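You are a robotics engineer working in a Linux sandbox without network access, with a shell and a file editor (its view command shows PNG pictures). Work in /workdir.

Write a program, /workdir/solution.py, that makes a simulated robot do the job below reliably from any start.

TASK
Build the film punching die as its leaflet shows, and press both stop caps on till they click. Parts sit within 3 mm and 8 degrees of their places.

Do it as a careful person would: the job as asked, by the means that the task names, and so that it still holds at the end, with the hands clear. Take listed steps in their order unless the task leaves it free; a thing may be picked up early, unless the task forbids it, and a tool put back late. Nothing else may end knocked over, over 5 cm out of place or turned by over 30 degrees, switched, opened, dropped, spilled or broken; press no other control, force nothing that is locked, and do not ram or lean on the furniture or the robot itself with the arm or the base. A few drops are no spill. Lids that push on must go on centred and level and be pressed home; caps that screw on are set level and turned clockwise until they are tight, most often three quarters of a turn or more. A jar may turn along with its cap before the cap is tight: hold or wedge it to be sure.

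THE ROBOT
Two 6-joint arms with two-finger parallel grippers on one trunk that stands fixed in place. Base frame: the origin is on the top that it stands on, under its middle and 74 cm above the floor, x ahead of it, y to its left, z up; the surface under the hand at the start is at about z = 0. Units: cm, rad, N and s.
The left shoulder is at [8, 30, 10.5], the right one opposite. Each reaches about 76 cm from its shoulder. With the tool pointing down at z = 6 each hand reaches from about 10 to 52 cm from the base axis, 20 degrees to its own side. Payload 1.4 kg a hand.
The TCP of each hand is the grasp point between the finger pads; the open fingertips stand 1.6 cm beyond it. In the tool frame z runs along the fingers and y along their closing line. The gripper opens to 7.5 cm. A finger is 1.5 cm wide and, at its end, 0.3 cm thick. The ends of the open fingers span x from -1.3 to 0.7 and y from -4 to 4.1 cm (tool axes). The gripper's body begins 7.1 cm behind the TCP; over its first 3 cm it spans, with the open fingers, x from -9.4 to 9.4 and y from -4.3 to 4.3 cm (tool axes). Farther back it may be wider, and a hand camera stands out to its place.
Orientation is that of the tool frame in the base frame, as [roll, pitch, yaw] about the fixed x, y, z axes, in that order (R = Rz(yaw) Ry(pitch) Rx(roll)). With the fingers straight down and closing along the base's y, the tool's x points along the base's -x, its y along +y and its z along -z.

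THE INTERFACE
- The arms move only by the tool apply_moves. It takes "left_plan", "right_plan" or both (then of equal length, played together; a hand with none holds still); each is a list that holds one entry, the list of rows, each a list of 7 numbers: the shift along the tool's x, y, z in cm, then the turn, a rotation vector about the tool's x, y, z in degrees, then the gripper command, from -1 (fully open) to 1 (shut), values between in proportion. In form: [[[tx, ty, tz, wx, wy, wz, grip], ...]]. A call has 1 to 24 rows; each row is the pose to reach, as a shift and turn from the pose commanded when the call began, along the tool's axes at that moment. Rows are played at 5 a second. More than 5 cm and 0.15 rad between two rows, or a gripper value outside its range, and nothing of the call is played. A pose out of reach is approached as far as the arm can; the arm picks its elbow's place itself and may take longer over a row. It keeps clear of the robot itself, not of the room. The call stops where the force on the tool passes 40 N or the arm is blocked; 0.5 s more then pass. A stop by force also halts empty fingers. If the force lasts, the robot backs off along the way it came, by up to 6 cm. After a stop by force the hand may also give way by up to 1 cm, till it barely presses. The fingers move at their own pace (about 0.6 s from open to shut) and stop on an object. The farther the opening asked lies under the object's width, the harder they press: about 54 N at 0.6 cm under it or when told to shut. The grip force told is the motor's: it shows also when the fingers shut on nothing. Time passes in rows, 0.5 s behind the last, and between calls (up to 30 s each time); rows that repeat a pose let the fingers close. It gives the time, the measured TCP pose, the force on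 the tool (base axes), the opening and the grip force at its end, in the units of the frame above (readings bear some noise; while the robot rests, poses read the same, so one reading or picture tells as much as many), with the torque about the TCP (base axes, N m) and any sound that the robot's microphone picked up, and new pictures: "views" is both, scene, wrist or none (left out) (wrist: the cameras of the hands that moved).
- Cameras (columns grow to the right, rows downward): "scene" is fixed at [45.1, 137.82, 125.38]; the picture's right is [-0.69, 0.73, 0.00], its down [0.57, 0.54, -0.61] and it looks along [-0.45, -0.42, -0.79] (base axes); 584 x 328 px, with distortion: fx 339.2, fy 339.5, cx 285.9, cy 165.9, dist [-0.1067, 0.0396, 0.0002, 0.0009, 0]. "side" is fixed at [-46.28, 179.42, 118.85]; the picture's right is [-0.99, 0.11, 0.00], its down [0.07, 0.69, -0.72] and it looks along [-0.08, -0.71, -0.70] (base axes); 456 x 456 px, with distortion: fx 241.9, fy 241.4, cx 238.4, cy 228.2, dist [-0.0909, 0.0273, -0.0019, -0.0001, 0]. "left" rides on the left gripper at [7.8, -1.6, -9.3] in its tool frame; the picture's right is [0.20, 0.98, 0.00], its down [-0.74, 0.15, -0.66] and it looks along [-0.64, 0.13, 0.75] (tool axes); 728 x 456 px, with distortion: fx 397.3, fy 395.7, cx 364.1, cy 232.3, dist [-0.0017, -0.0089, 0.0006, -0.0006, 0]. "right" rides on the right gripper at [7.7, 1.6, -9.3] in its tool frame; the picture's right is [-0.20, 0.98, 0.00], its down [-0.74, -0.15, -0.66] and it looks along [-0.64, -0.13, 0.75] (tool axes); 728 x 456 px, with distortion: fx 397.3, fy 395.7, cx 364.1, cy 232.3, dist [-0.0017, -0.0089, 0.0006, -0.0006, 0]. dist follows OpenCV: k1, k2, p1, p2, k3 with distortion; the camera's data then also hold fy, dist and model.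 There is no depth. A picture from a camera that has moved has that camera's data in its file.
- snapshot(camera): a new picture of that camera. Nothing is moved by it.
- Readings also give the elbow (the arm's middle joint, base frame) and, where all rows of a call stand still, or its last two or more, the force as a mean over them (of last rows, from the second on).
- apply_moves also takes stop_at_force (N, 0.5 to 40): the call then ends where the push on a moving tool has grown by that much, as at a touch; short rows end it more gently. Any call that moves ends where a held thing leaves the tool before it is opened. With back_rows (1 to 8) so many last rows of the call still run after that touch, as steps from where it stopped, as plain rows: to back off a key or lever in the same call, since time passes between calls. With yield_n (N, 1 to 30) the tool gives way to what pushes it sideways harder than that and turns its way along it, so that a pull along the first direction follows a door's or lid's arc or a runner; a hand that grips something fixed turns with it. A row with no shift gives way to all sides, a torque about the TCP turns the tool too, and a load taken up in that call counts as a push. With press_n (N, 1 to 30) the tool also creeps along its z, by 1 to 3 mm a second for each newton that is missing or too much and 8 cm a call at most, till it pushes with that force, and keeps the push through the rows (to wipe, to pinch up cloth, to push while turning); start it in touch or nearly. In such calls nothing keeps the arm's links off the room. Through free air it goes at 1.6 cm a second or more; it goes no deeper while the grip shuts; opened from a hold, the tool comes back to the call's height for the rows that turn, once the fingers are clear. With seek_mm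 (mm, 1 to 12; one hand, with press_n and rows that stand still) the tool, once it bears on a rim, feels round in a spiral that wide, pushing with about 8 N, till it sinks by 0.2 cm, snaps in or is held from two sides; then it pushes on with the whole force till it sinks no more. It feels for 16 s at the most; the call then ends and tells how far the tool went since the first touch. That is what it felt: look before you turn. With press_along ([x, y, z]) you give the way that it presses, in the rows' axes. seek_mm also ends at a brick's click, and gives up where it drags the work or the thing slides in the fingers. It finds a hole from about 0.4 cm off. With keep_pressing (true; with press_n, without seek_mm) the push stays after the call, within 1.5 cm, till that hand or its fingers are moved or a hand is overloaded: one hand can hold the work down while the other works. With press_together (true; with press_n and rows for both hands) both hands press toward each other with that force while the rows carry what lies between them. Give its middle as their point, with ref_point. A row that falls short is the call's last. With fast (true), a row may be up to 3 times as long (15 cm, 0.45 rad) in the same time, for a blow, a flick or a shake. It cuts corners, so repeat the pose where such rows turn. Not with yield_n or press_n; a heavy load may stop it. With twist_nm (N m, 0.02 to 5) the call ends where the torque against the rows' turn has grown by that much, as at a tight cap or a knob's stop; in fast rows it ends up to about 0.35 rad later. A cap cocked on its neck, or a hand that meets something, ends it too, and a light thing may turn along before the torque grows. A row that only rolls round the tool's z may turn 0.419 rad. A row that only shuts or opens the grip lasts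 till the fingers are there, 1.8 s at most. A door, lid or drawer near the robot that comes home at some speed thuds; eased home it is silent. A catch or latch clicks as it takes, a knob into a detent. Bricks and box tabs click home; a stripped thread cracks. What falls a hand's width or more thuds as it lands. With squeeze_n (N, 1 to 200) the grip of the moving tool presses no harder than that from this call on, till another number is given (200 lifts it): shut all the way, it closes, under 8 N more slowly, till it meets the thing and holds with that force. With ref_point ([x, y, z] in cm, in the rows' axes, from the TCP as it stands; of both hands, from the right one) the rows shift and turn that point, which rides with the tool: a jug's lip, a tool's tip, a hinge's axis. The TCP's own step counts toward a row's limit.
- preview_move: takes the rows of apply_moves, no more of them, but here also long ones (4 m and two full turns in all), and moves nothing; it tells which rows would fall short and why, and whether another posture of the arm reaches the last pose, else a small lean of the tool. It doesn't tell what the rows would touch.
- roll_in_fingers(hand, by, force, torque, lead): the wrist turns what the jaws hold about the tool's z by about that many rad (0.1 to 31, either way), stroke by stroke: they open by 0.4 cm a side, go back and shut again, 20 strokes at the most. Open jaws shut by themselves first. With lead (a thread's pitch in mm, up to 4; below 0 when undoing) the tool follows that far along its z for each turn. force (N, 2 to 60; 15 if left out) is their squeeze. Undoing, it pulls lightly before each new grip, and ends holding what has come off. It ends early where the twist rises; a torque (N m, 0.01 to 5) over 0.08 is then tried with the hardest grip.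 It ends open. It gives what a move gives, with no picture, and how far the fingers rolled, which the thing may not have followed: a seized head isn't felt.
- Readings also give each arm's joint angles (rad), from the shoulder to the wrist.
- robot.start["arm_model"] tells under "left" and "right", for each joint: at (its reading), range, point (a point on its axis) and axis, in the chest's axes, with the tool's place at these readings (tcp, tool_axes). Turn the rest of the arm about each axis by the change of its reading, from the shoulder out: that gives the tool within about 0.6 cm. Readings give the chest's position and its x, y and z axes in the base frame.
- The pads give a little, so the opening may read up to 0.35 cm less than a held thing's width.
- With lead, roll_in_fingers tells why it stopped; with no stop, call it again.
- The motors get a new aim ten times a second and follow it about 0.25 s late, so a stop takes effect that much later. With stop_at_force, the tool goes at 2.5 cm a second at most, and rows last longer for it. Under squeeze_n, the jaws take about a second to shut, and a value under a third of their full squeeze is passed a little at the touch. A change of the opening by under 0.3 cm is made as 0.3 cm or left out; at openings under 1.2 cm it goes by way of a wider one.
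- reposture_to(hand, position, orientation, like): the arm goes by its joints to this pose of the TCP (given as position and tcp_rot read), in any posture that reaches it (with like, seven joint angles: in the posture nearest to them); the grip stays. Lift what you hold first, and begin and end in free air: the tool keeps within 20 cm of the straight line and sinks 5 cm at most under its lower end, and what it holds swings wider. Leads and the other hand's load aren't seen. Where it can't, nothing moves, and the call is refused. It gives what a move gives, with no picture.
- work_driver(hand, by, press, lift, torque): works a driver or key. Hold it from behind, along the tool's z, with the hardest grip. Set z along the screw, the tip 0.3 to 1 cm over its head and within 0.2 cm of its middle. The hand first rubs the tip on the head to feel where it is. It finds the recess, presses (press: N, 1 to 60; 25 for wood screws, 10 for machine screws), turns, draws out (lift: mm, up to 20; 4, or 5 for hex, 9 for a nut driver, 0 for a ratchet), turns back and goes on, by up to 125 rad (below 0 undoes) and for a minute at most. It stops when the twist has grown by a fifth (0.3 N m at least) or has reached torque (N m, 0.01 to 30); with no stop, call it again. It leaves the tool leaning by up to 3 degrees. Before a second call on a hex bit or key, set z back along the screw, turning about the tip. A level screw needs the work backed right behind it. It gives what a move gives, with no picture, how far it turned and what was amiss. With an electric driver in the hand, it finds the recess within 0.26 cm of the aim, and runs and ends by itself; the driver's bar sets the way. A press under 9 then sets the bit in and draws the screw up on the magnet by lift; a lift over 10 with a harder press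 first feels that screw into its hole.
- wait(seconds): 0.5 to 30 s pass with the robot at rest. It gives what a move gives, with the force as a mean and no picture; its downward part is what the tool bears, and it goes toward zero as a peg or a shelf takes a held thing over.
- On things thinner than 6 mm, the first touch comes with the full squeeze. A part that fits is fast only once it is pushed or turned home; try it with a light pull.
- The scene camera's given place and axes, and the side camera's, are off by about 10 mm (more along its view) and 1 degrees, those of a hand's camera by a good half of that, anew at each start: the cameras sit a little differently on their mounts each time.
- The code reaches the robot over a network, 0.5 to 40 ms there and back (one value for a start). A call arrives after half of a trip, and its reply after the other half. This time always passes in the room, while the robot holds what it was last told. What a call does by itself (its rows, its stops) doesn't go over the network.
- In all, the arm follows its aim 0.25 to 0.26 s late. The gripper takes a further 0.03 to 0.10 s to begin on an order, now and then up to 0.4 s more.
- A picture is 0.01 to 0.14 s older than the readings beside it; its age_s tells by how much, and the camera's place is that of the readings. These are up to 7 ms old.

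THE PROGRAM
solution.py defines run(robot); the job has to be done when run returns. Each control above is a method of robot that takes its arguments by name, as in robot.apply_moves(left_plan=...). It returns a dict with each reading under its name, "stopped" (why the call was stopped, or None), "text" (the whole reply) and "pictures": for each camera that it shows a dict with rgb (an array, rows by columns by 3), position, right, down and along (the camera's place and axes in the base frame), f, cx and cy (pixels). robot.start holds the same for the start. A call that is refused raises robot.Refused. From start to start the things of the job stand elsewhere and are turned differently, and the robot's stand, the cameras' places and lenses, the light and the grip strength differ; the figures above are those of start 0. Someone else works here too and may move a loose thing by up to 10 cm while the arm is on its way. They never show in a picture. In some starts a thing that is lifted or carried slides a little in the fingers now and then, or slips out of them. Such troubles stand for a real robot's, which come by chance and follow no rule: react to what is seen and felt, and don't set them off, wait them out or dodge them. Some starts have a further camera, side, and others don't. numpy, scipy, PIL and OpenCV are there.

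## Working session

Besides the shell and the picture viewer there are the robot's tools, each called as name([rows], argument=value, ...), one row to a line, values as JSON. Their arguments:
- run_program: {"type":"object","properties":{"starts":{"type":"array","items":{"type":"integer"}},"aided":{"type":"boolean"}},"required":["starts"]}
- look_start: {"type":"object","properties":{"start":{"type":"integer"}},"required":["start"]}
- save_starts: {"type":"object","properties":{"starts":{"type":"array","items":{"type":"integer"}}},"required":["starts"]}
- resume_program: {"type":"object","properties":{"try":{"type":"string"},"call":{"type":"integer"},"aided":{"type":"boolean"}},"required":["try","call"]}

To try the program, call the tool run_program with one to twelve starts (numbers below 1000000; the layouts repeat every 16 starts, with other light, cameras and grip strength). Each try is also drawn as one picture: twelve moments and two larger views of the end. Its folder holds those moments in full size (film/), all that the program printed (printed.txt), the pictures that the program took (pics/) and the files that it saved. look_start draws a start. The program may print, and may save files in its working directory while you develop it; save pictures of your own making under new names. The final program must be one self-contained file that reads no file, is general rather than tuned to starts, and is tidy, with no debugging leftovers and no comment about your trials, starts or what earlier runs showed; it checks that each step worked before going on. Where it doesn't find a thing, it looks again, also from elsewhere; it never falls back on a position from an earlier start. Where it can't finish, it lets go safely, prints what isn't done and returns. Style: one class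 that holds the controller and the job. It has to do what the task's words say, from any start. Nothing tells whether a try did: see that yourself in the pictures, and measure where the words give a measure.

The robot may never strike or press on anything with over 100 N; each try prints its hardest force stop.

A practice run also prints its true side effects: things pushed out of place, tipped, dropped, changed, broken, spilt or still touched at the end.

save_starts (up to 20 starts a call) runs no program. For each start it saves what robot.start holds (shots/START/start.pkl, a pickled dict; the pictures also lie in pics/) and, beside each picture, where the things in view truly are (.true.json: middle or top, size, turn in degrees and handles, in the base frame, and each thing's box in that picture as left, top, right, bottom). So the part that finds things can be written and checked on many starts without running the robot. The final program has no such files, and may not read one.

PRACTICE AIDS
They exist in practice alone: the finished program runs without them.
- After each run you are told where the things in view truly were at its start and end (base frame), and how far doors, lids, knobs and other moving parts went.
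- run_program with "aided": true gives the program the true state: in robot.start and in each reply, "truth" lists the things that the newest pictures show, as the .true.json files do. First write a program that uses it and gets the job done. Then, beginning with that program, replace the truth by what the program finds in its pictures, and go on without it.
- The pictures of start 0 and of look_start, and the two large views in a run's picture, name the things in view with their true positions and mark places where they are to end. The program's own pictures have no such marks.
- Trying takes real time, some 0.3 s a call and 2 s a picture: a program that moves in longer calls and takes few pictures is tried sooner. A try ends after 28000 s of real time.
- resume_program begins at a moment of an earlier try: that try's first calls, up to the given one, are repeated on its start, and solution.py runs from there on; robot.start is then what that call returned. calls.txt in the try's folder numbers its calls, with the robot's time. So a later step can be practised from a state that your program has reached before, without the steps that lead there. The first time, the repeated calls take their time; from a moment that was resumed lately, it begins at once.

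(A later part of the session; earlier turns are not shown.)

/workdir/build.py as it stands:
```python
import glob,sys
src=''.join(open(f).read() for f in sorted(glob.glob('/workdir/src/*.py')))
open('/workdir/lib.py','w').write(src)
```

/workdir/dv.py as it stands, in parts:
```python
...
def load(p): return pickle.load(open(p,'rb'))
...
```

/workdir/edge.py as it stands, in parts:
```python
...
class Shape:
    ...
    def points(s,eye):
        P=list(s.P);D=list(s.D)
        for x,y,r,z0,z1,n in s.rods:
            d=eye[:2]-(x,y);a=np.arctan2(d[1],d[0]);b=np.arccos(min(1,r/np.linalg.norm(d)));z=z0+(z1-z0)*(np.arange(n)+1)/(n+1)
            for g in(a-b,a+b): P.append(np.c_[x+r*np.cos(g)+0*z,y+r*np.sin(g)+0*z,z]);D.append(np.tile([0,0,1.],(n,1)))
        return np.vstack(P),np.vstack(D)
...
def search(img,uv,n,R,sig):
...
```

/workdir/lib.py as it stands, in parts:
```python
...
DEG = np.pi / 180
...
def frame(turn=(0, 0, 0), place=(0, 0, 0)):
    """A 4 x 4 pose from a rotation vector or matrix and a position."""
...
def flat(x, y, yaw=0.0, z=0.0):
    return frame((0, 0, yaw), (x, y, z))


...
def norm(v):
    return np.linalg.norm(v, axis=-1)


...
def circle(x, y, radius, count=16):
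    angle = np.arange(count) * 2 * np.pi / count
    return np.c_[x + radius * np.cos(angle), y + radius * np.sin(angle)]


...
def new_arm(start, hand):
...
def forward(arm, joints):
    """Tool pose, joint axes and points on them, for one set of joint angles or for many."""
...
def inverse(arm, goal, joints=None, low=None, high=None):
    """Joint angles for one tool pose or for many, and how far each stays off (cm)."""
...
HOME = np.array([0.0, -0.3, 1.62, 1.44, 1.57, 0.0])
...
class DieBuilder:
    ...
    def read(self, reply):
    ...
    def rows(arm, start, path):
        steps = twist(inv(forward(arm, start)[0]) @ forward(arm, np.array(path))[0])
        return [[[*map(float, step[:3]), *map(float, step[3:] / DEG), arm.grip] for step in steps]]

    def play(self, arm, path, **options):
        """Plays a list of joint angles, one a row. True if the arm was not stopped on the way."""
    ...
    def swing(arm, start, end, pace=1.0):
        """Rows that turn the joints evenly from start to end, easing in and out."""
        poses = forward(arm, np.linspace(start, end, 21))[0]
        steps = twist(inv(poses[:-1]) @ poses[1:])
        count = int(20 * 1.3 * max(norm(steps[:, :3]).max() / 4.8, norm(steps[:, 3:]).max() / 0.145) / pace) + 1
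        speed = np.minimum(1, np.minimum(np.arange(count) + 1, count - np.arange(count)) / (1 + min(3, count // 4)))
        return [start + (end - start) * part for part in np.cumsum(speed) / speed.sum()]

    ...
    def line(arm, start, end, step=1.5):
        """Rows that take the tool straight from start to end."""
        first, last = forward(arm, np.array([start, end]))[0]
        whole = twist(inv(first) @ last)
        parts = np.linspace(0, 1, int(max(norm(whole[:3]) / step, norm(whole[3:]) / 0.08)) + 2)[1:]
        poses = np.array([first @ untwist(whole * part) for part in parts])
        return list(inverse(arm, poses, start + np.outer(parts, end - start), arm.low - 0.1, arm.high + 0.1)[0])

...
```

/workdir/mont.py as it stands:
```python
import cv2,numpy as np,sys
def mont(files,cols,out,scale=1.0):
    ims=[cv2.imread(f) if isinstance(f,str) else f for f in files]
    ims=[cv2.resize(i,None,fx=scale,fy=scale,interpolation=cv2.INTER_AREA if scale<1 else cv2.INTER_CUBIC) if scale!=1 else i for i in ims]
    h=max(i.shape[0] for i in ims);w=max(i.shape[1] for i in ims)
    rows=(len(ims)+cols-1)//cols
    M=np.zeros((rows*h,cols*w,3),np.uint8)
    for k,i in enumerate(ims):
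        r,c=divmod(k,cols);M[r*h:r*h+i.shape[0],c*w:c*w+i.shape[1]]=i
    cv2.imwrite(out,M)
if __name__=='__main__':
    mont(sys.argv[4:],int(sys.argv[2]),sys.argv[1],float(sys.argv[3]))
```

View /workdir/v/a.png

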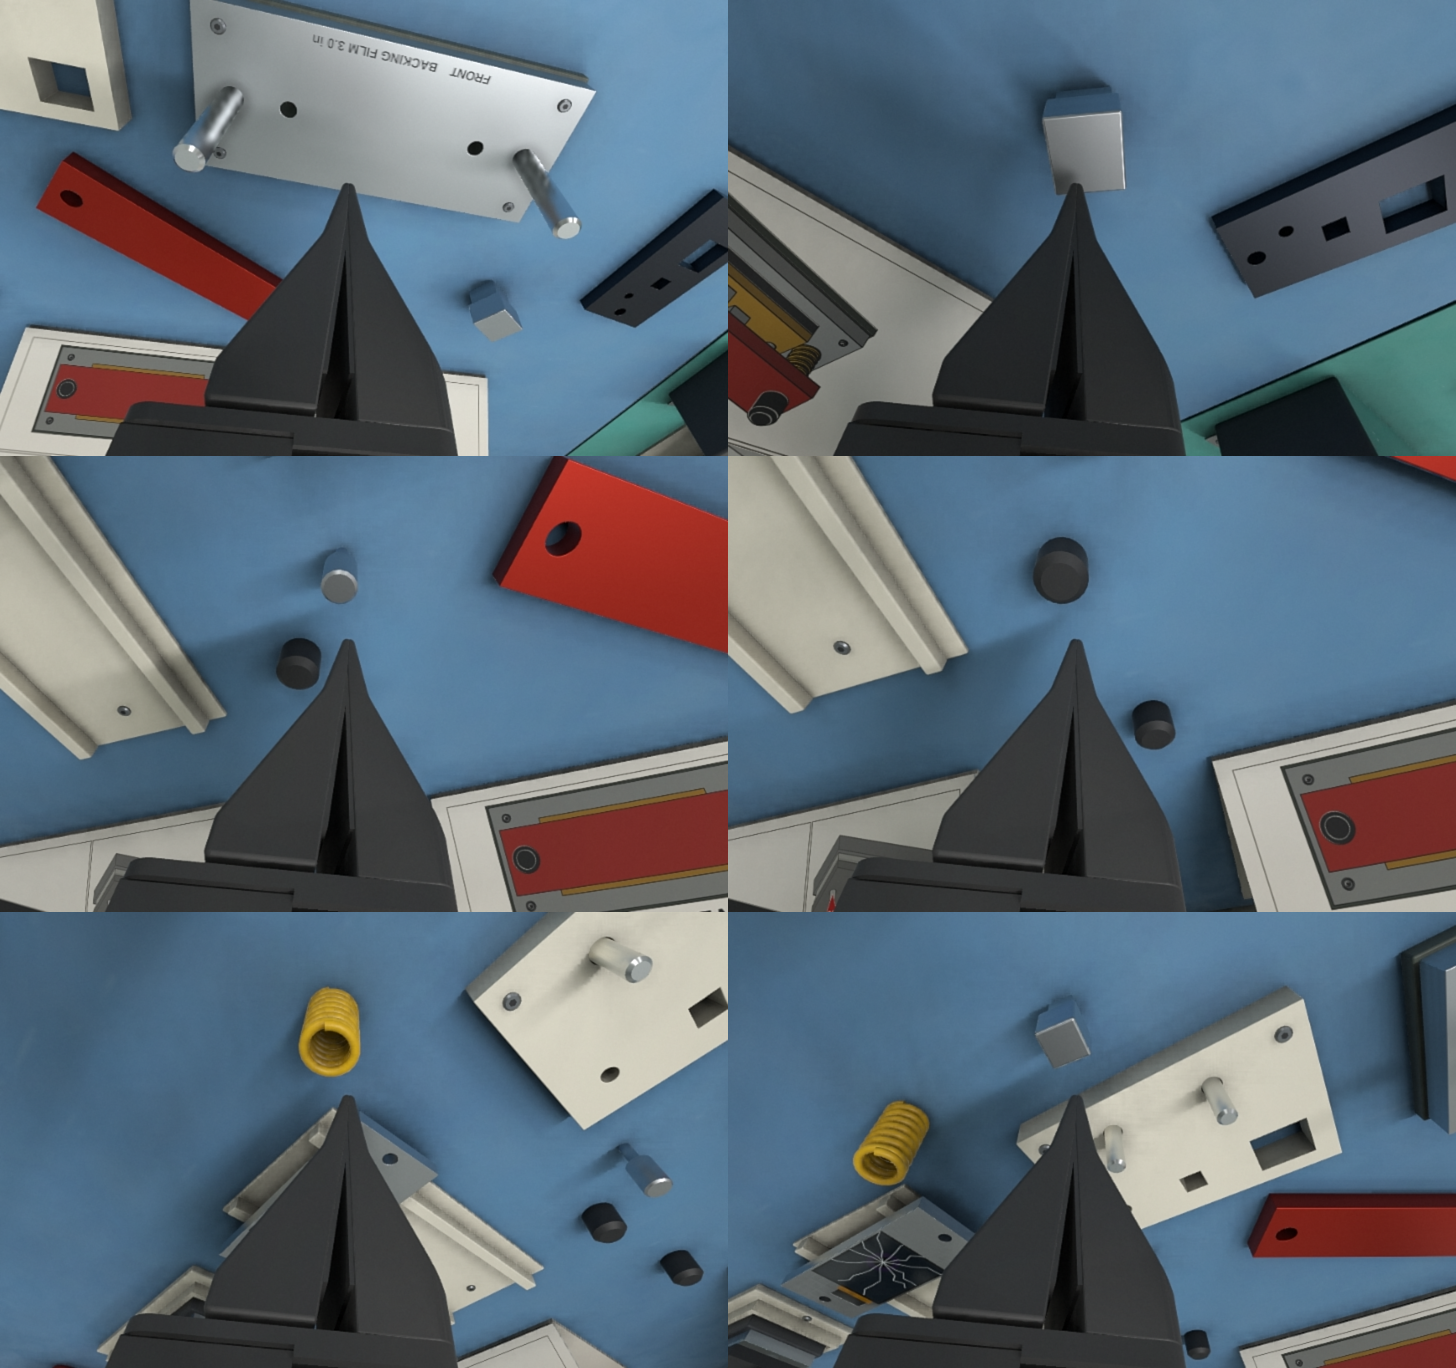

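View /workdir/v/b.png

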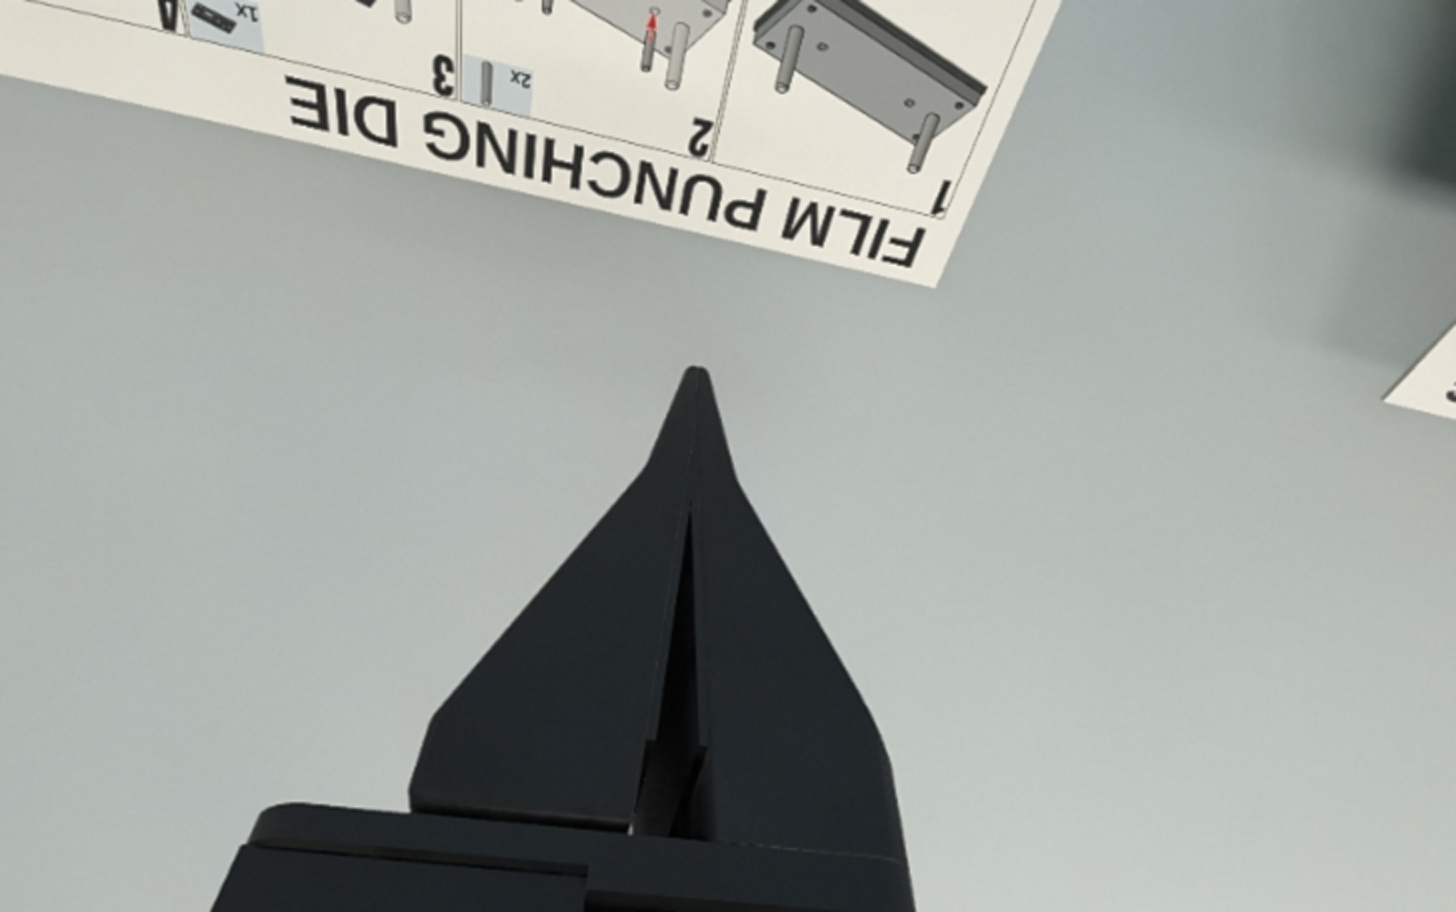

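```bash
cd /workdir && cat > t2.py <<'E'
from dv import *
D=load('runs/011_start0/log.pkl')
A=new_arm(D['start'],'left')
print(A.points,A.axes,A.low,A.high,A.zero,A.tool,sep='\n')
print(D['start'].keys());print(D['start']['text'])
print(D['log'][2]['text'])
for r in (8,10,12,15,20,30,40,46,50,54):
  print(r,end=': ')
  for yaw in (0,60,110):
    for p in (-30,0,30):
      G=flat(A.points[0,0]+r,30,yaw*DEG,3)@frame((0,-p*DEG,0))@frame((0,np.pi,0))
      q,m=inverse(A,G);print(yaw,p,'ok' if m<.05 else '--',end=' | ')
  print()
E
python3 t2.py; head -20 runs/011_start1/calls.txt | cut -c1-200; grep -l "meet the robot" runs/*/printed.txt; grep -h "meet the robot" runs/*/printed.txt | head -3
```

```text
[[ 6.02 29.99  6.41]
 [ 8.02 29.97 10.5 ]
 [19.27 29.88 34.39]
 [44.46 29.68 35.65]
 [48.32 29.65 28.21]
 [44.33 29.66 24.72]]
[[ 0.    0.   -1.  ]
 [ 0.01  1.    0.  ]
 [ 0.01  1.    0.  ]
 [ 0.01  1.    0.  ]
 [ 1.   -0.01 -0.01]
 [ 0.01  0.    1.  ]]
[-2.58 -1.54  0.03 -1.54  0.03 -2.06]
[3.02 2.06 3.05 1.54 3.11 2.06]
[0.01 0.44 1.32 1.39 1.57 0.01]
[[-1.    0.   -0.01 39.79]
 [ 0.    1.   -0.   29.61]
 [ 0.01 -0.   -1.   11.67]
 [ 0.    0.    0.    1.  ]]
dict_keys(['stopped', 'text', 'time_s', 'left_position', 'left_tcp_rot', 'left_ft_force', 'left_moment', 'left_gripper_width', 'left_finger_force', 'left_joint angles', 'left_elbow', 'right_position', 'right_tcp_rot', 'right_ft_force', 'right_moment', 'right_gripper_width', 'right_finger_force', 'right_joint angles', 'right_elbow', 'chest position', 'chest axes', 'pictures', 'arm_model'])
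time_s: 0.0
left_position: [39.76, 29.62, 11.67]
left_tcp_rot: [-3.136, -0.013, 3.14]
left_ft_force: [-0.6, 0.0, 0.2]
left_moment: [0.01, -0.02, 0.03]
left_gripper_width: 7.49
left_finger_force: 0.1
left_joint angles: [0.009, 0.44, 0.0, 1.321, 1.393, 1.566, 0.007]
left_elbow: [19.19, 29.9, 34.39]
right_position: [39.69, -29.62, 12.18]
right_tcp_rot: [3.137, -0.025, -3.14]
right_ft_force: [0.5, 0.0, -0.7]
right_moment: [0.0, -0.02, -0.01]
right_gripper_width: 7.49
right_finger_force: 0.1
right_joint angles: [0.007, 0.452, 0.0, 1.286, 1.428, 1.566, 0.007]
right_elbow: [19.5, -29.88, 34.3]
chest position: [0.02, -0.01, 10.5]
chest axes: [[1.0, 0.0, 0.0], [0.0, 1.0, 0.0], [0.0, 0.0, 1.0]]
time_s: 8.3
left_position: [18.54, 54.55, 28.8]
left_tcp_rot: [-2.873, -0.503, 0.094]
left_ft_force: [0.8, -0.9, -1.6]
left_mean force: [1.27, -1.55, -2.36]
left_moment: [0.07, 0.02, -0.02]
left_gripper_width: 7.49
left_finger_force: 0.0
left_joint angles: [-1.496, -0.304, 0.0, 1.623, 1.44, 1.145, 1.894]
left_elbow: [5.59, 24.1, 35.69]
right_position: [26.16, -11.19, 28.84]
right_tcp_rot: [-2.871, -0.501, -0.256]
right_ft_force: [0.4, -1.3, -0.3]
right_mean force: [0.7, -0.81, -0.87]
right_moment: [0.01, 0.01, 0.01]
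right_gripper_width: 7.49
right_finger_force: 0.0
right_joint angles: [1.147, -0.302, 0.0, 1.62, 1.442, 1.995, -1.892]
right_elbow: [3.6, -35.3, 35.69]
left joints allow a turn about the tool's z of: [4.189, 0.0]
right joints allow a turn about the tool's z of: [4.189, 0.0]
chest position: [0.02, -0.01, 10.5]
chest axes: [[1.0, 0.0, 0.0], [0.0, 1.0, 0.0], [0.0, 0.0, 1.0]]
8: 0 -30 ok | 0 0 ok | 0 30 ok | 60 -30 ok | 60 0 ok | 60 30 ok | 110 -30 ok | 110 0 ok | 110 30 -- | 
10: 0 -30 ok | 0 0 ok | 0 30 ok | 60 -30 ok | 60 0 ok | 60 30 ok | 110 -30 ok | 110 0 ok | 110 30 -- | 
12: 0 -30 ok | 0 0 ok | 0 30 ok | 60 -30 ok | 60 0 ok | 60 30 ok | 110 -30 ok | 110 0 ok | 110 30 -- | 
15: 0 -30 ok | 0 0 ok | 0 30 ok | 60 -30 ok | 60 0 ok | 60 30 ok | 110 -30 ok | 110 0 ok | 110 30 -- | 
20: 0 -30 ok | 0 0 ok | 0 30 ok | 60 -30 ok | 60 0 ok | 60 30 ok | 110 -30 ok | 110 0 ok | 110 30 -- | 
30: 0 -30 -- | 0 0 ok | 0 30 ok | 60 -30 ok | 60 0 ok | 60 30 ok | 110 -30 ok | 110 0 ok | 110 30 -- | 
40: 0 -30 -- | 0 0 ok | 0 30 ok | 60 -30 -- | 60 0 ok | 60 30 ok | 110 -30 ok | 110 0 ok | 110 30 -- | 
46: 0 -30 -- | 0 0 ok | 0 30 ok | 60 -30 -- | 60 0 ok | 60 30 ok | 110 -30 ok | 110 0 ok | 110 30 -- | 
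50: 0 -30 -- | 0 0 -- | 0 30 ok | 60 -30 -- | 60 0 -- | 60 30 ok | 110 -30 ok | 110 0 ok | 110 30 -- | 
54: 0 -30 -- | 0 0 -- | 0 30 ok | 60 -30 -- | 60 0 -- | 60 30 ok | 110 -30 ok | 110 0 -- | 110 30 -- | 
1 1.8 s apply_moves
2 7.1 s apply_moves
3 8.2 s apply_moves
4 10.3 s apply_moves
5 12.5 s apply_moves
6 14.6 s apply_moves
7 16.7 s apply_moves
8 22.4 s apply_moves
9 24.7 s apply_moves
10 26.8 s apply_moves
11 28.9 s apply_moves
12 31.1 s apply_moves
13 33.2 s apply_moves
runs/007_start0/printed.txt
runs/008_start0/printed.txt
NOTE 41 ["left hand out of reach, approached as far as the arm can: row 6 (row 6: the arm would meet the robot's body; short by 1.4 cm and 0.14 rad)"]
NOTE 42 ["left hand out of reach, approached as far as the arm can: row 1 (row 1: the arm would meet the robot's body; short by 2.4 cm and 0.0 rad)"]
NOTE 83 ["left hand out of reach, approached as far as the arm can: row 4 (row 4: the arm would meet the robot's body; short by 0.4 cm and 0.105 rad)"]
```

```bash
cd /workdir && python3 -c "
from mont import mont
import glob
mont(['runs/008_start0/film/'+f for f in sorted(__import__('os').listdir('runs/008_start0/film'))[3:9:2]]+['runs/011_start4/film/'+sorted(__import__('os').listdir('runs/011_start4/film'))[0]],2,'v/a.png',1.2)"
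```

```text
(no output)
```

View /workdir/v/a.png

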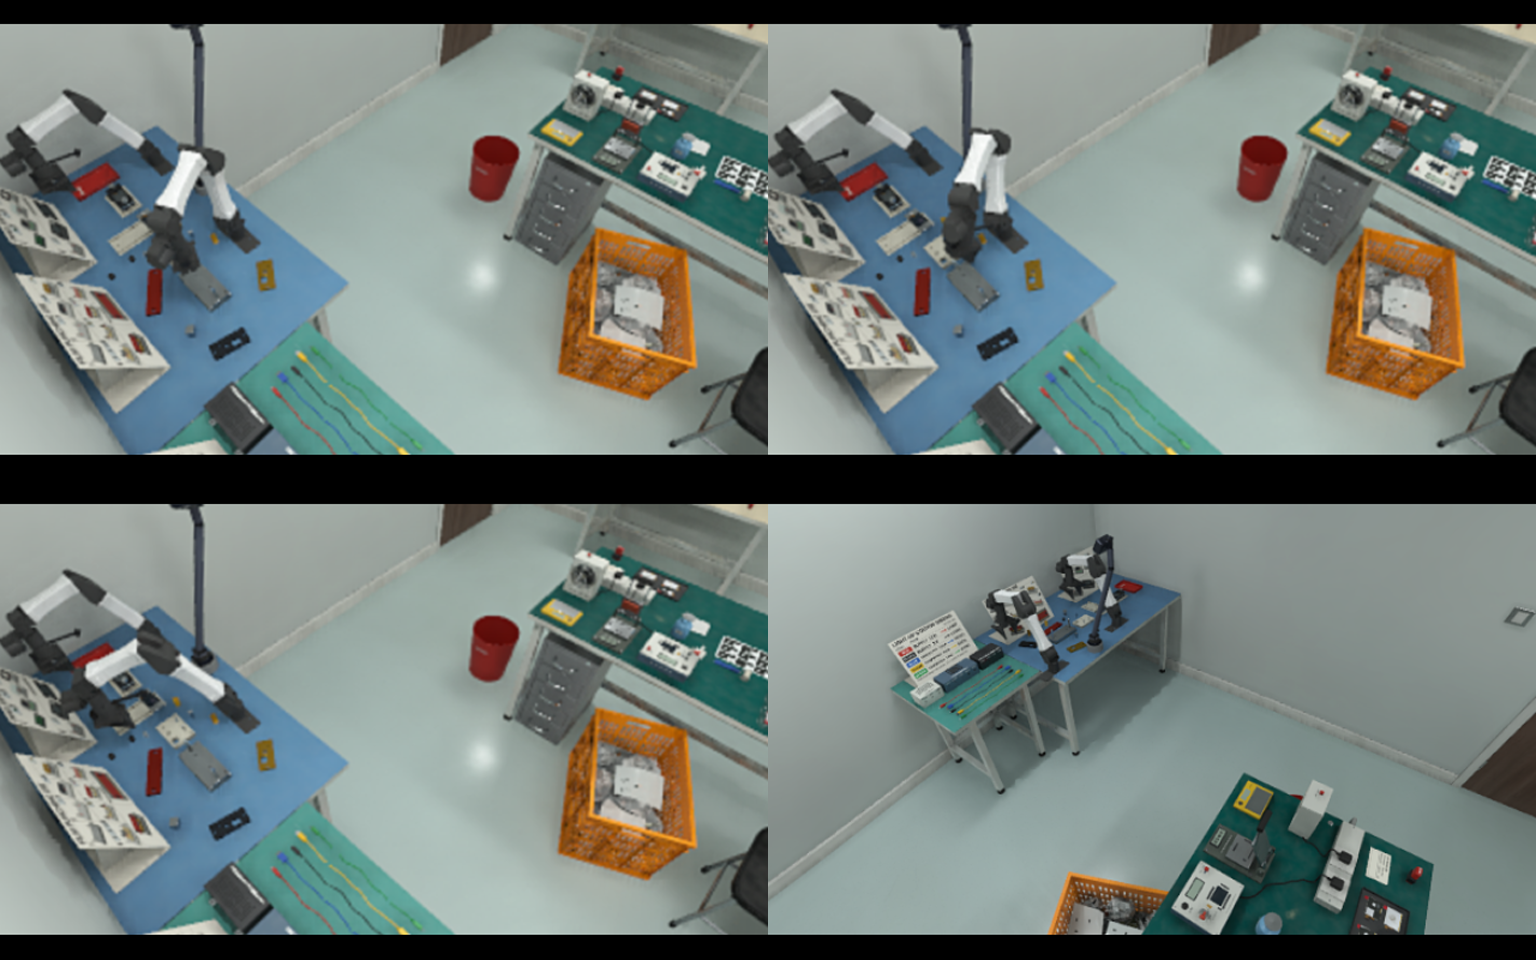

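```bash
cd /workdir && cat > solution.py <<'E'
import sys,pickle,time; sys.path.insert(0,'/workdir')
from lib import *
def run(robot):
    B=DieBuilder(robot);A=B.arms['left']
    for a in B.arms.values(): B.play(a,B.swing(a,a.aim,HOME))
    rng=np.random.default_rng(0);out=[];t=time.time()
    while len(out)<700:
        if len(out)<500:
            r=rng.uniform(6,24);az=rng.uniform(-1.6,1.6)
        else:
            r=rng.uniform(18,36);az=rng.uniform(-1.7,-1.1)
        yaw=rng.uniform(-2.4,2.4);p=rng.choice([0,0,-.3,.3,-.55]);z=rng.uniform(2,12)
        G=flat(6+r*np.cos(az),30+r*np.sin(az),az+yaw,z)@frame((0,-p,0))@frame((0,np.pi,0))
        q,m=inverse(A,G)
        if m>.02: continue
        rep=robot.preview_move(left_plan=B.rows(A,A.aim,[q]))
        if len(out)<4: print(rep)
        out.append((q,G,rep))
    print(time.time()-t)
    pickle.dump(out,open('prev.pkl','wb'))
E
python3 build.py
```

```text
(no output)
```

run_program(starts=[0])

```text
start 0: the program ran to its end; ended at 14 s after 702 calls; force stops 0; side effects: none; picture: runs/012_start0/film.png
truly, at the start (base frame, cm): black die plate middle [34.2, 64.0, 0.5], turned 168.0 degrees; brass guide plate middle [10.4, 52.2, 0.4], turned 57.0 degrees; red top plate middle [40.8, 29.3, 0.6], turned 58.0 degrees; window punch middle [40.3, 52.3, 1.7], turned 51.0 degrees; yellow die spring middle [13.7, 26.8, 1.9], turned -72.0 degrees; yellow die spring middle [18.9, 9.0, 1.9], turned 141.0 degrees; black stop cap middle [48.5, 12.4, 0.9], turned 107.0 degrees; black stop cap middle [39.5, 10.8, 0.9], turned -126.0 degrees; scrap tray middle [31.5, -39.0, 1.1], turned -90.0 degrees; black front bezel middle [28.0, -19.0, 3.8], turned -90.0 degrees; new screen middle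 [28.0, -19.0, 2.6], turned -90.0 degrees; display leaflet middle [58.9, -19.0, 13.3], turned -90.0 degrees; punching die leaflet middle [61.6, 36.2, 13.3], turned -88.0 degrees; cracked screen middle [25.5, 0.5, 1.6], turned -87.0 degrees
truly, at the end (base frame, cm): black die plate middle [34.2, 64.0, 0.5], turned 168.0 degrees; brass guide plate middle [10.4, 52.2, 0.4], turned 57.0 degrees; red top plate middle [40.8, 29.3, 0.6], turned 58.0 degrees; window punch middle [40.3, 52.3, 1.7], turned 51.0 degrees; yellow die spring middle [13.7, 26.8, 1.9], turned -72.0 degrees; yellow die spring middle [18.9, 9.0, 1.9], turned 141.0 degrees; black stop cap middle [48.5, 12.4, 0.9], turned 107.0 degrees; black stop cap middle [39.5, 10.8, 0.9], turned -126.0 degrees; black front bezel middle [28.0, -19.0, 3.8], turned -90.0 degrees; scrap tray middle [31.5, -39.0, 1.1], turned -90.0 degrees; display leaflet middle [58.9, -19.0, 13.3], turned -90.0 degrees; cracked screen middle [25.5, 0.5, 1.6], turned -87.0 degrees; punching die leaflet middle [61.6, 36.2, 13.3], turned -88.0 degrees
{'stopped': None, 'text': 'every row is in reach', 'every row is in reach': '', 'pictures': {}}
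{'stopped': None, 'text': 'every row is in reach', 'every row is in reach': '', 'pictures': {}}
{'stopped': None, 'text': 'every row is in reach', 'every row is in reach': '', 'pictures': {}}
{'stopped': None, 'text': "left hand would fall short: row 1 (row 1: the arm would meet the robot's body; short by 2.1 cm and 0.297 rad; no clear posture reaches the last pose from here)", 'left hand would fall short': "row 1 (row 1: the arm would meet the robot's body; short by 2.1 cm and 0.297 rad; no clear posture reaches the last pose from here)", 'pictures': {}}
55.106061697006226
```

```bash
cd /workdir && cat > t2.py <<'E'
from dv import *
import re,collections
O=load('runs/012_start0/prev.pkl');A=new_arm(load('runs/011_start0/log.pkl')['start'],'left')
print(collections.Counter(re.sub(r'[-\d.]+','#',o[2]['text']) for o in O))
bad=np.array(['short' in o[2]['text'] for o in O]);Q=np.array([o[0] for o in O]);G=np.array([o[1] for o in O])
# features: hand points against arm base capsule, upper arm capsule, mast
pose,axes,pts=forward(A,Q)
def seg(P,a,b):
    t=np.clip(((P-a)*(b-a)).sum(-1)/((b-a)**2).sum(-1),0,1);return norm(P-a-t[...,None]*(b-a))
from scipy.optimize import minimize
def feats(x):
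    cam=(G@np.r_[x[0],x[1],x[2],1])[:,:3];body=(G@np.r_[x[3],0,x[4],1])[:,:3];tip=G[:,:3,3]
    out=[]
    for P,r in((cam,0),(body,x[5]),(tip,x[6])):
        out+=[seg(P,np.array([6,30,0]),np.array([6,30,x[7]]))-r-x[8],seg(P,pts[:,1],pts[:,2])-r-x[9],norm(P[:,:2]-x[10:12])-r-x[12]]
    return np.array(out)
def loss(x): 
    d=feats(x).min(0);return np.logaddexp(0,np.where(bad,d,-d)*2).sum()+.05*((x-x0)**2).sum()
x0=np.array([7.8,-1.6,-9.3,-4.5,-10,2,0,10,7,6,0,0,7.])
r=minimize(loss,x0,method='Powell');print(r.x,r.fun);F=feats(r.x);d=F.min(0)
print(bad.sum(),((d<0)!=bad).sum(),collections.Counter(F.argmin(0)[bad]))
for i in np.where((d<0)!=bad)[0]:
  if abs(d[i])>.7: print(bad[i],round(d[i],1),F[:,i].argmin(),Q[i],G[i,:3,3],O[i][2]['text'][38:110])
E
python3 t2.py
```

```text
Counter({'every row is in reach': 424, "left hand would fall short: row # (row #: the arm would meet the robot's body; short by # cm and # rad; no clear posture reaches the last pose from here)": 127, "left hand would fall short: row # (row #: the arm would meet the robot's body; short by # cm and # rad; no clear posture reaches the last pose from here; it does with the tool turned by [#, #, #] rad about the base axes)": 85, 'left hand would fall short: row # (row #: joint # at its end (# is at the shoulder); short by # cm and # rad; another posture of the arm reaches the last pose)': 23, 'left hand would fall short: row # (row #: joint # at its end (# is at the shoulder); short by # cm and # rad; no clear posture reaches the last pose from here; it does with the tool turned by [#, #, #] rad about the base axes)': 14, "left hand would fall short: row # (row #: the arm would meet the robot's body; short by # cm and # rad; another posture of the arm reaches the last pose)": 13, 'left hand would fall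 short: row # (row #: joint # at its end (# is at the shoulder); short by # cm and # rad; no clear posture reaches the last pose from here)': 7, 'left hand would fall short: row # (row #: joint #, # at its end (# is at the shoulder); short by # cm and # rad; another posture of the arm reaches the last pose)': 5, 'left hand would fall short: row # (row #: joint #, # at its end (# is at the shoulder); short by # cm and # rad; no clear posture reaches the last pose from here)': 2})
[  7.43  -1.96 -11.23  -4.04 -10.96   6.55   0.39  10.     7.     7.45  -4.23  -0.9    7.58] 270.733574309097
276 87 Counter({np.int64(4): 113, np.int64(5): 73, np.int64(1): 57, np.int64(2): 17, np.int64(7): 16})
True 1.2 4 [-1.79 -0.39  2.45  1.08  1.57  1.06] [ 6.68 44.78  4.7 ]  1: the arm would meet the robot's body; short by 5.2 cm and 0.471 rad; 
True 1.4 4 [-2.2  -0.33  2.41  1.21  1.04  1.27] [ 7.87 47.92  9.48]  1: joint 6 at its end (1 is at the shoulder); short by 13.3 cm and 1.23
False -1.2 1 [-0.3  -0.55  2.34  1.36  1.57  0.12] [14.79 32.22  9.6 ] 
True 1.0 5 [ 1.69  0.02  2.27  1.27  1.93 -0.66] [12.77 16.41  6.54]  1: the arm would meet the robot's body; short by 0.5 cm and 0.052 rad; 
True 4.1 1 [-0.52  0.2   1.91  1.53  1.82 -0.43] [17.79 43.58 10.57]  1: joint 4 at its end (1 is at the shoulder); short by 15.2 cm and 0.68
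True 4.1 5 [ 1.31 -0.24  2.1   1.4   1.29 -1.94] [10.43 10.68 10.55]  1: joint 4 at its end (1 is at the shoulder); short by 21.5 cm and 2.28
True 5.6 1 [0.91 0.18 1.95 1.53 1.37 0.33] [11.75 14.89 10.24]  1: joint 4 at its end (1 is at the shoulder); short by 19.1 cm and 0.80
True 0.8 5 [ 1.44 -0.01  2.19  0.96  1.57 -0.47] [10.69  9.1   3.65]  1: the arm would meet the robot's body; short by 0.5 cm and 0.035 rad; 
False -1.0 4 [-0.03 -0.36  2.59  1.02  2.11 -1.36] [18.36 42.58  5.69] 
False -1.0 2 [ 1.39 -0.23  2.31  1.06  1.57  1.67] [5.51 8.76 5.35] 
True 1.2 4 [-1.48 -0.42  2.48  1.04  1.87  1.4 ] [ 6.76 46.12  3.96]  1: the arm would meet the robot's body; short by 6.1 cm and 0.541 rad; 
False -0.7 4 [ 0.11 -0.62  2.41  1.35  1.57  1.79] [18.22 24.27  8.47] 
True 1.3 4 [-1.68 -0.44  2.41  1.16  1.57  1.82] [ 8.36 47.12  6.22]  1: joint 4 at its end (1 is at the shoulder); short by 16.2 cm and 1.46
False -2.3 7 [-0.87 -0.9   2.34  1.43  1.68  0.36] [10.59 35.86 11.77] 
True 1.5 1 [ 1.46  0.15  2.2   1.3   1.8  -0.38] [12.7 17.9  5.3]  1: the arm would meet the robot's body; short by 1.3 cm and 0.105 rad; 
True 1.8 4 [-1.52 -0.4   2.41  1.13  1.57  1.91] [11.07 47.58  5.83]  1: joint 4, 6 at its end (1 is at the shoulder); short by 14.8 cm and 1
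False -2.1 4 [-0.56 -0.43  2.59  1.11  2.11 -1.31] [ 8.96 46.1   6.55] 
True 2.6 4 [-1.78 -0.36  2.36  1.14  1.57  0.62] [ 5.61 44.    6.47]  1: the arm would meet the robot's body; short by 2.0 cm and 0.14 rad; a
True 1.3 7 [-1.99 -0.28  2.29  1.39  1.42  0.52] [ 6.35 40.8   9.23]  1: the arm would meet the robot's body; short by 8.1 cm and 0.75 rad; a
True 2.9 7 [ 1.1  -0.01  2.14  1.51  1.33  0.41] [ 6.02 17.53 10.62]  1: joint 4 at its end (1 is at the shoulder); short by 22.0 cm and 0.89
True 3.3 4 [ 1.37 -0.29  2.4   1.03  1.57 -1.78] [14.19 11.8   4.38]  1: joint 6 at its end (1 is at the shoulder); short by 15.6 cm and 1.65
True 8.4 1 [0.96 0.33 1.78 1.52 1.32 0.44] [12.67  9.94  9.62]  1: joint 4 at its end (1 is at the shoulder); short by 20.3 cm and 0.75
True 0.9 5 [ 1.62 -0.27  2.35  1.06  1.57 -1.79] [9.2  9.55 5.23]  1: joint 4, 6 at its end (1 is at the shoulder); short by 17.3 cm and 1
True 2.1 5 [ 1.44  0.03  2.07  0.99  1.87 -1.77] [18.64  2.26  7.84]  1: joint 6 at its end (1 is at the shoulder); short by 17.7 cm and 1.64
False -0.8 5 [ 1.54 -0.06  2.25  0.95  1.57 -0.62] [9.22 9.69 3.48] 
False -2.5 5 [ 1.57 -0.01  2.07  1.08  1.57 -0.85] [9.35 6.73 6.49] 
False -2.0 2 [1.35 0.12 1.82 1.2  1.57 1.1 ] [8.44 1.69 9.5 ] 
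False -1.2 2 [ 1.29 -0.16  2.25  1.06  1.27  1.55] [3.2  6.64 7.63] 
False -0.8 5 [1.5  0.09 1.77 1.02 1.71 0.48] [ 8.66 -1.91 11.3 ] 
True 3.5 5 [ 1.34 -0.1   2.03  1.21  1.57 -1.97] [15.89  5.52  9.81]  1: joint 4, 6 at its end (1 is at the shoulder); short by 16.2 cm and 1
True 6.8 2 [0.96 0.09 2.01 1.37 1.12 0.91] [ 8.68  8.25 10.7 ]  1: joint 4 at its end (1 is at the shoulder); short by 24.6 cm and 0.73
False -0.9 5 [ 1.59 -0.09  2.31  0.93  1.57 -0.76] [ 8.77 10.39  2.88] 
True 1.5 2 [1.29 0.54 1.59 1.46 1.25 0.58] [6.12 2.5  6.71]  1: the arm would meet the robot's body; short by 1.0 cm and 0.035 rad; 
True 3.3 5 [ 1.6  -0.36  2.31  1.17  1.87 -1.64] [14.53 11.31  9.8 ]  1: joint 6 at its end (1 is at the shoulder); short by 13.1 cm and 1.50
True 3.5 4 [ 1.33 -0.26  2.42  0.98  1.57 -1.86] [14.99 11.39  3.24]  1: joint 6 at its end (1 is at the shoulder); short by 15.8 cm and 1.58
True 1.8 5 [1.37 0.4  1.7  1.33 1.46 0.36] [7.86 3.94 6.17]  1: the arm would meet the robot's body; short by 0.8 cm and 0.035 rad; 
True 1.1 5 [ 1.42  0.13  1.84  1.18  1.57 -1.84] [15.   -0.42  8.83]  1: joint 4, 6 at its end (1 is at the shoulder); short by 20.4 cm and 1
True 2.2 5 [ 1.32  0.11  2.08  1.06  1.29 -1.93] [12.13  3.24  2.88]  1: joint 4 at its end (1 is at the shoulder); short by 24.6 cm and 2.02
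True 2.8 5 [ 1.46  0.19  1.99  0.86  2.11 -1.77] [21.9  -1.79  7.97]  1: joint 6 at its end (1 is at the shoulder); short by 18.9 cm and 1.60
True 1.2 5 [ 1.61 -0.33  2.23  1.29  1.27 -1.73] [ 4.67 11.84  8.67]  1: joint 4 at its end (1 is at the shoulder); short by 24.5 cm and 2.21
True 1.1 5 [ 1.83 -0.38  2.24  1.28  1.57 -2.05] [ 4.91 10.31  9.72]  1: joint 4 at its end (1 is at the shoulder); short by 21.3 cm and 1.57
False -2.5 5 [ 1.66 -0.11  2.21  1.04  1.57 -0.78] [7.23 9.7  5.55] 
```

```bash
cd /workdir && cat > solution.py <<'E'
import sys,pickle,time; sys.path.insert(0,'/workdir')
from lib import *
def run(robot):
    B=DieBuilder(robot);A=B.arms['left']
    for a in B.arms.values(): B.play(a,B.swing(a,a.aim,HOME))
    rng=np.random.default_rng(0);out=[];t=time.time()
    while len(out)<1200:
        if len(out)<850:
            r=rng.uniform(5,15);az=rng.uniform(-1.6,1.6)
        else:
            r=rng.uniform(20,36);az=rng.uniform(-1.8,-1.4)
        yaw=rng.uniform(-2.4,2.4);p=rng.choice([0,0,0,-.3,.3,-.55]);z=rng.uniform(1.8,10)
        G=flat(6+r*np.cos(az),30+r*np.sin(az),az+yaw,z)@frame((0,-p,0))@frame((0,np.pi,0))
        q,m=inverse(A,G)
        if m>.02: continue
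        r0=r+14 if len(out)<850 else r;az0=az if len(out)<850 else az+.6
        G0=flat(6+r0*np.cos(az0),30+r0*np.sin(az0),az0+yaw,z)@frame((0,-p,0))@frame((0,np.pi,0))
        q0,m=inverse(A,G0,q)
        if m>.5: continue
        path=list(np.linspace(A.aim,q0,7)[1:])+list(np.linspace(q0,q,19)[1:])
        rep=robot.preview_move(left_plan=B.rows(A,A.aim,path))
        if len(out)<4: print(rep['text'])
        out.append((np.array(path),rep['text']))
    print(time.time()-t)
    pickle.dump(out,open('prev.pkl','wb'))
E
python3 build.py
```

```text
(no output)
```

run_program(starts=[0])

```text
start 0: the program ran to its end; ended at 22 s after 1202 calls; force stops 0; side effects: none; picture: runs/013_start0/film.png
truly, at the start (base frame, cm): black die plate middle [34.2, 64.0, 0.5], turned 168.0 degrees; brass guide plate middle [10.4, 52.2, 0.4], turned 57.0 degrees; red top plate middle [40.8, 29.3, 0.6], turned 58.0 degrees; window punch middle [40.3, 52.3, 1.7], turned 51.0 degrees; yellow die spring middle [13.7, 26.8, 1.9], turned -72.0 degrees; yellow die spring middle [18.9, 9.0, 1.9], turned 141.0 degrees; black stop cap middle [48.5, 12.4, 0.9], turned 107.0 degrees; black stop cap middle [39.5, 10.8, 0.9], turned -126.0 degrees; scrap tray middle [31.5, -39.0, 1.1], turned -90.0 degrees; black front bezel middle [28.0, -19.0, 3.8], turned -90.0 degrees; new screen middle [28.0, -19.0, 2.6], turned -90.0 degrees; display leaflet middle [58.9, -19.0, 13.3], turned -90.0 degrees; punching die leaflet middle [61.6, 36.2, 13.3], turned -88.0 degrees; cracked screen middle [25.5, 0.5, 1.6], turned -87.0 degrees
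truly, at the end (base frame, cm): black die plate middle [34.2, 64.0, 0.5], turned 168.0 degrees; brass guide plate middle [10.4, 52.2, 0.4], turned 57.0 degrees; red top plate middle [40.8, 29.3, 0.6], turned 58.0 degrees; window punch middle [40.3, 52.3, 1.7], turned 51.0 degrees; yellow die spring middle [13.7, 26.8, 1.9], turned -72.0 degrees; yellow die spring middle [18.9, 9.0, 1.9], turned 141.0 degrees; black stop cap middle [48.5, 12.4, 0.9], turned 107.0 degrees; black stop cap middle [39.5, 10.8, 0.9], turned -126.0 degrees; black front bezel middle [28.0, -19.0, 3.8], turned -90.0 degrees; scrap tray middle [31.5, -39.0, 1.1], turned -90.0 degrees; display leaflet middle [58.9, -19.0, 13.3], turned -90.0 degrees; punching die leaflet middle [61.6, 36.2, 13.3], turned -88.0 degrees
left hand would fall short: row 22, 23, 24 (row 22: the arm would meet the robot's body; short by 1.1 cm and 0.0 rad; no clear posture reaches the last pose from here)
every row is in reach
left hand would fall short: row 23, 24 (row 23: the arm would meet the robot's body; short by 0.9 cm and 0.0 rad; no clear posture reaches the last pose from here; it does with the tool turned by [0.332, 0.297, -0.279] rad about the base axes)
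every row is in reach
161.59290146827698
```

```bash
cd /workdir && cat > t2.py <<'E'
from dv import *
import re,collections
O=load('runs/013_start0/prev.pkl');A=new_arm(load('runs/011_start0/log.pkl')['start'],'left')
Q=[];bad=[];cnt=collections.Counter();edge=[]
for path,text in O:
    m=re.search(r'\(row (\d+): ([^;]*);',text)
    if not m: Q+=[path[-1]];bad+=[0];cnt['ok']+=1;continue
    k=int(m[1])-1;cnt[m[2],k>6]+=1
    if 'body' in m[2] and k>6: Q+=[path[k-1],path[k]];bad+=[0,1];edge.append(path[k])
print(cnt);Q=np.array(Q);bad=np.array(bad,bool)
G,axes,pts=forward(A,Q)
def seg(P,a,b):
    t=np.clip(((P-a)*(b-a)).sum(-1)/((b-a)**2).sum(-1),0,1);return norm(P-a-t[...,None]*(b-a))
from scipy.optimize import minimize
N=4
def feats(x):
    out=[]
    for k in range(N):
        P=(G@np.r_[x[4*k:4*k+3],1])[:,:3];r=x[4*k+3];y=x[4*N:]
        out+=[seg(P,np.array([6+y[0],30,0]),np.array([6,30,y[1]]))-r-y[2],seg(P,pts[:,1],pts[:,2])-r-y[3],norm(P[:,:2]-y[4:6])-r-y[6]]
    return np.array(out)
def loss(x): 
    d=feats(x).min(0);return np.logaddexp(0,np.where(bad,d,-d)*3).sum()+.05*((x-x0)**2).sum()
x0=np.array([7.8,-1.6,-9.3,3,-4.5,0,-10,5,0,0,0,1,-4.5,0,-17,4, 0,10,5,4,0,0,4.])
r=minimize(loss,x0,method='L-BFGS-B');print(r.x[:4*N].reshape(N,4),r.x[4*N:],r.fun);F=feats(r.x);d=F.min(0)
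print(bad.sum(),((d<0)!=bad).sum(),collections.Counter(F.argmin(0)[bad]),np.percentile(d[bad],[5,50,95,99]),np.percentile(d[~bad],[1,5,50]))
import matplotlib; matplotlib.use('Agg');import matplotlib.pyplot as plt
E=forward(A,np.array(edge))[0];rel=E[:,:2,3]-(6,30);r_=norm(rel);yaw=(np.arctan2(-E[:,1,0],-E[:,0,0])-np.arctan2(rel[:,1],rel[:,0])+np.pi)%(2*np.pi)-np.pi
p=np.arcsin(E[:,2,0]);f,ax=plt.subplots(2,2,figsize=(13,9))
for a,pp in zip(ax.ravel(),(0,.3,-.3,-.55)):
    s=(abs(-p-pp)<.1)&(r_<20);sc=a.scatter(yaw[s]/DEG,r_[s],c=E[s,2,3]);a.set_title(pp);a.grid();f.colorbar(sc)
plt.savefig('v/a.png',dpi=80)
E
python3 t2.py
```

```text
Counter({("the arm would meet the robot's body", True): 815, 'ok': 308, ("the arm would meet the robot's body", False): 36, ('joint 6 at its end (1 is at the shoulder)', True): 21, ('joint 6 at its end (1 is at the shoulder)', False): 20})
[[  7.95  -2.28 -14.03   1.43]
 [ -2.76   0.04  -7.64   6.1 ]
 [ -1.83   2.37   4.05   2.36]
 [ -4.68   8.3  -23.01   2.81]] [-2.46 11.89  6.33  5.6   3.2   0.41  0.76] 1851.20759514213
815 608 Counter({np.int64(4): 412, np.int64(5): 180, np.int64(1): 148, np.int64(2): 28, np.int64(11): 17, np.int64(6): 16, np.int64(8): 7, np.int64(0): 4, np.int64(10): 2, np.int64(7): 1}) [-1.74 -0.25  2.05  2.91] [-2.14 -1.04  0.49]Traceback (most recent call last):
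  File "/workdir/t2.py", line 27, in <module>
    import matplotlib; matplotlib.use('Agg');import matplotlib.pyplot as plt
    ^^^^^^^^^^^^^^^^^
ModuleNotFoundError: No module named 'matplotlib'
```

```bash
cd /workdir && cat > t3.py <<'E'
exec(open('t2.py').read().split('from scipy.optimize')[0])
E=forward(A,np.array(edge))[0];rel=E[:,:2,3]-(6,30);r_=norm(rel);yaw=(np.arctan2(-E[:,1,0],-E[:,0,0])-np.arctan2(rel[:,1],rel[:,0])+np.pi)%(2*np.pi)-np.pi
p=np.arcsin(E[:,2,0]);ims=[]
for pp in (0,.3,-.3,-.55):
    im=np.full((420,640,3),255,'u1');s=(abs(p+pp)<.1)&(r_<20)&(np.array(edge)[:,2]>2.1)
    for y in range(-120,121,30): cv2.line(im,(320+2*y,0),(320+2*y,420),(200,)*3);cv2.putText(im,str(y),(310+2*y,410),0,.4,0)
    for y in range(4,22,2): cv2.line(im,(0,500-24*y),(640,500-24*y),(200,)*3);cv2.putText(im,str(y),(0,500-24*y),0,.4,0)
    for a,b,c in zip(yaw[s]/DEG,r_[s],E[s,2,3]): cv2.circle(im,(int(320+2*a),int(500-24*b)),3,(int(255-25*c),0,int(25*c)),-1)
    cv2.putText(im,str(pp),(30,20),0,.6,0);ims.append(im)
im=np.full((420,640,3),255,'u1');s=(E[:,1,3]<13)&(abs(p)<.1)
for x in range(-10,30,5): cv2.line(im,(200+12*x,0),(200+12*x,420),(200,)*3);cv2.line(im,(0,250-12*x),(640,250-12*x),(200,)*3)
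cv2.circle(im,(200,250),5,0,-1)
for e in E[s]:
    a=(200+12*e[0,3],250-12*e[1,3]);cv2.circle(im,(int(a[0]),int(a[1])),3,(int(255-25*e[2,3]),0,int(25*e[2,3])),-1);cv2.line(im,(int(a[0]),int(a[1])),(int(a[0]+15*e[0,0]),int(a[1]-15*e[1,0])),(0,120,0))
mont(ims+[im],2,'v/a.png')
E
python3 t3.py
```

```text
Counter({("the arm would meet the robot's body", True): 815, 'ok': 308, ("the arm would meet the robot's body", False): 36, ('joint 6 at its end (1 is at the shoulder)', True): 21, ('joint 6 at its end (1 is at the shoulder)', False): 20})
```

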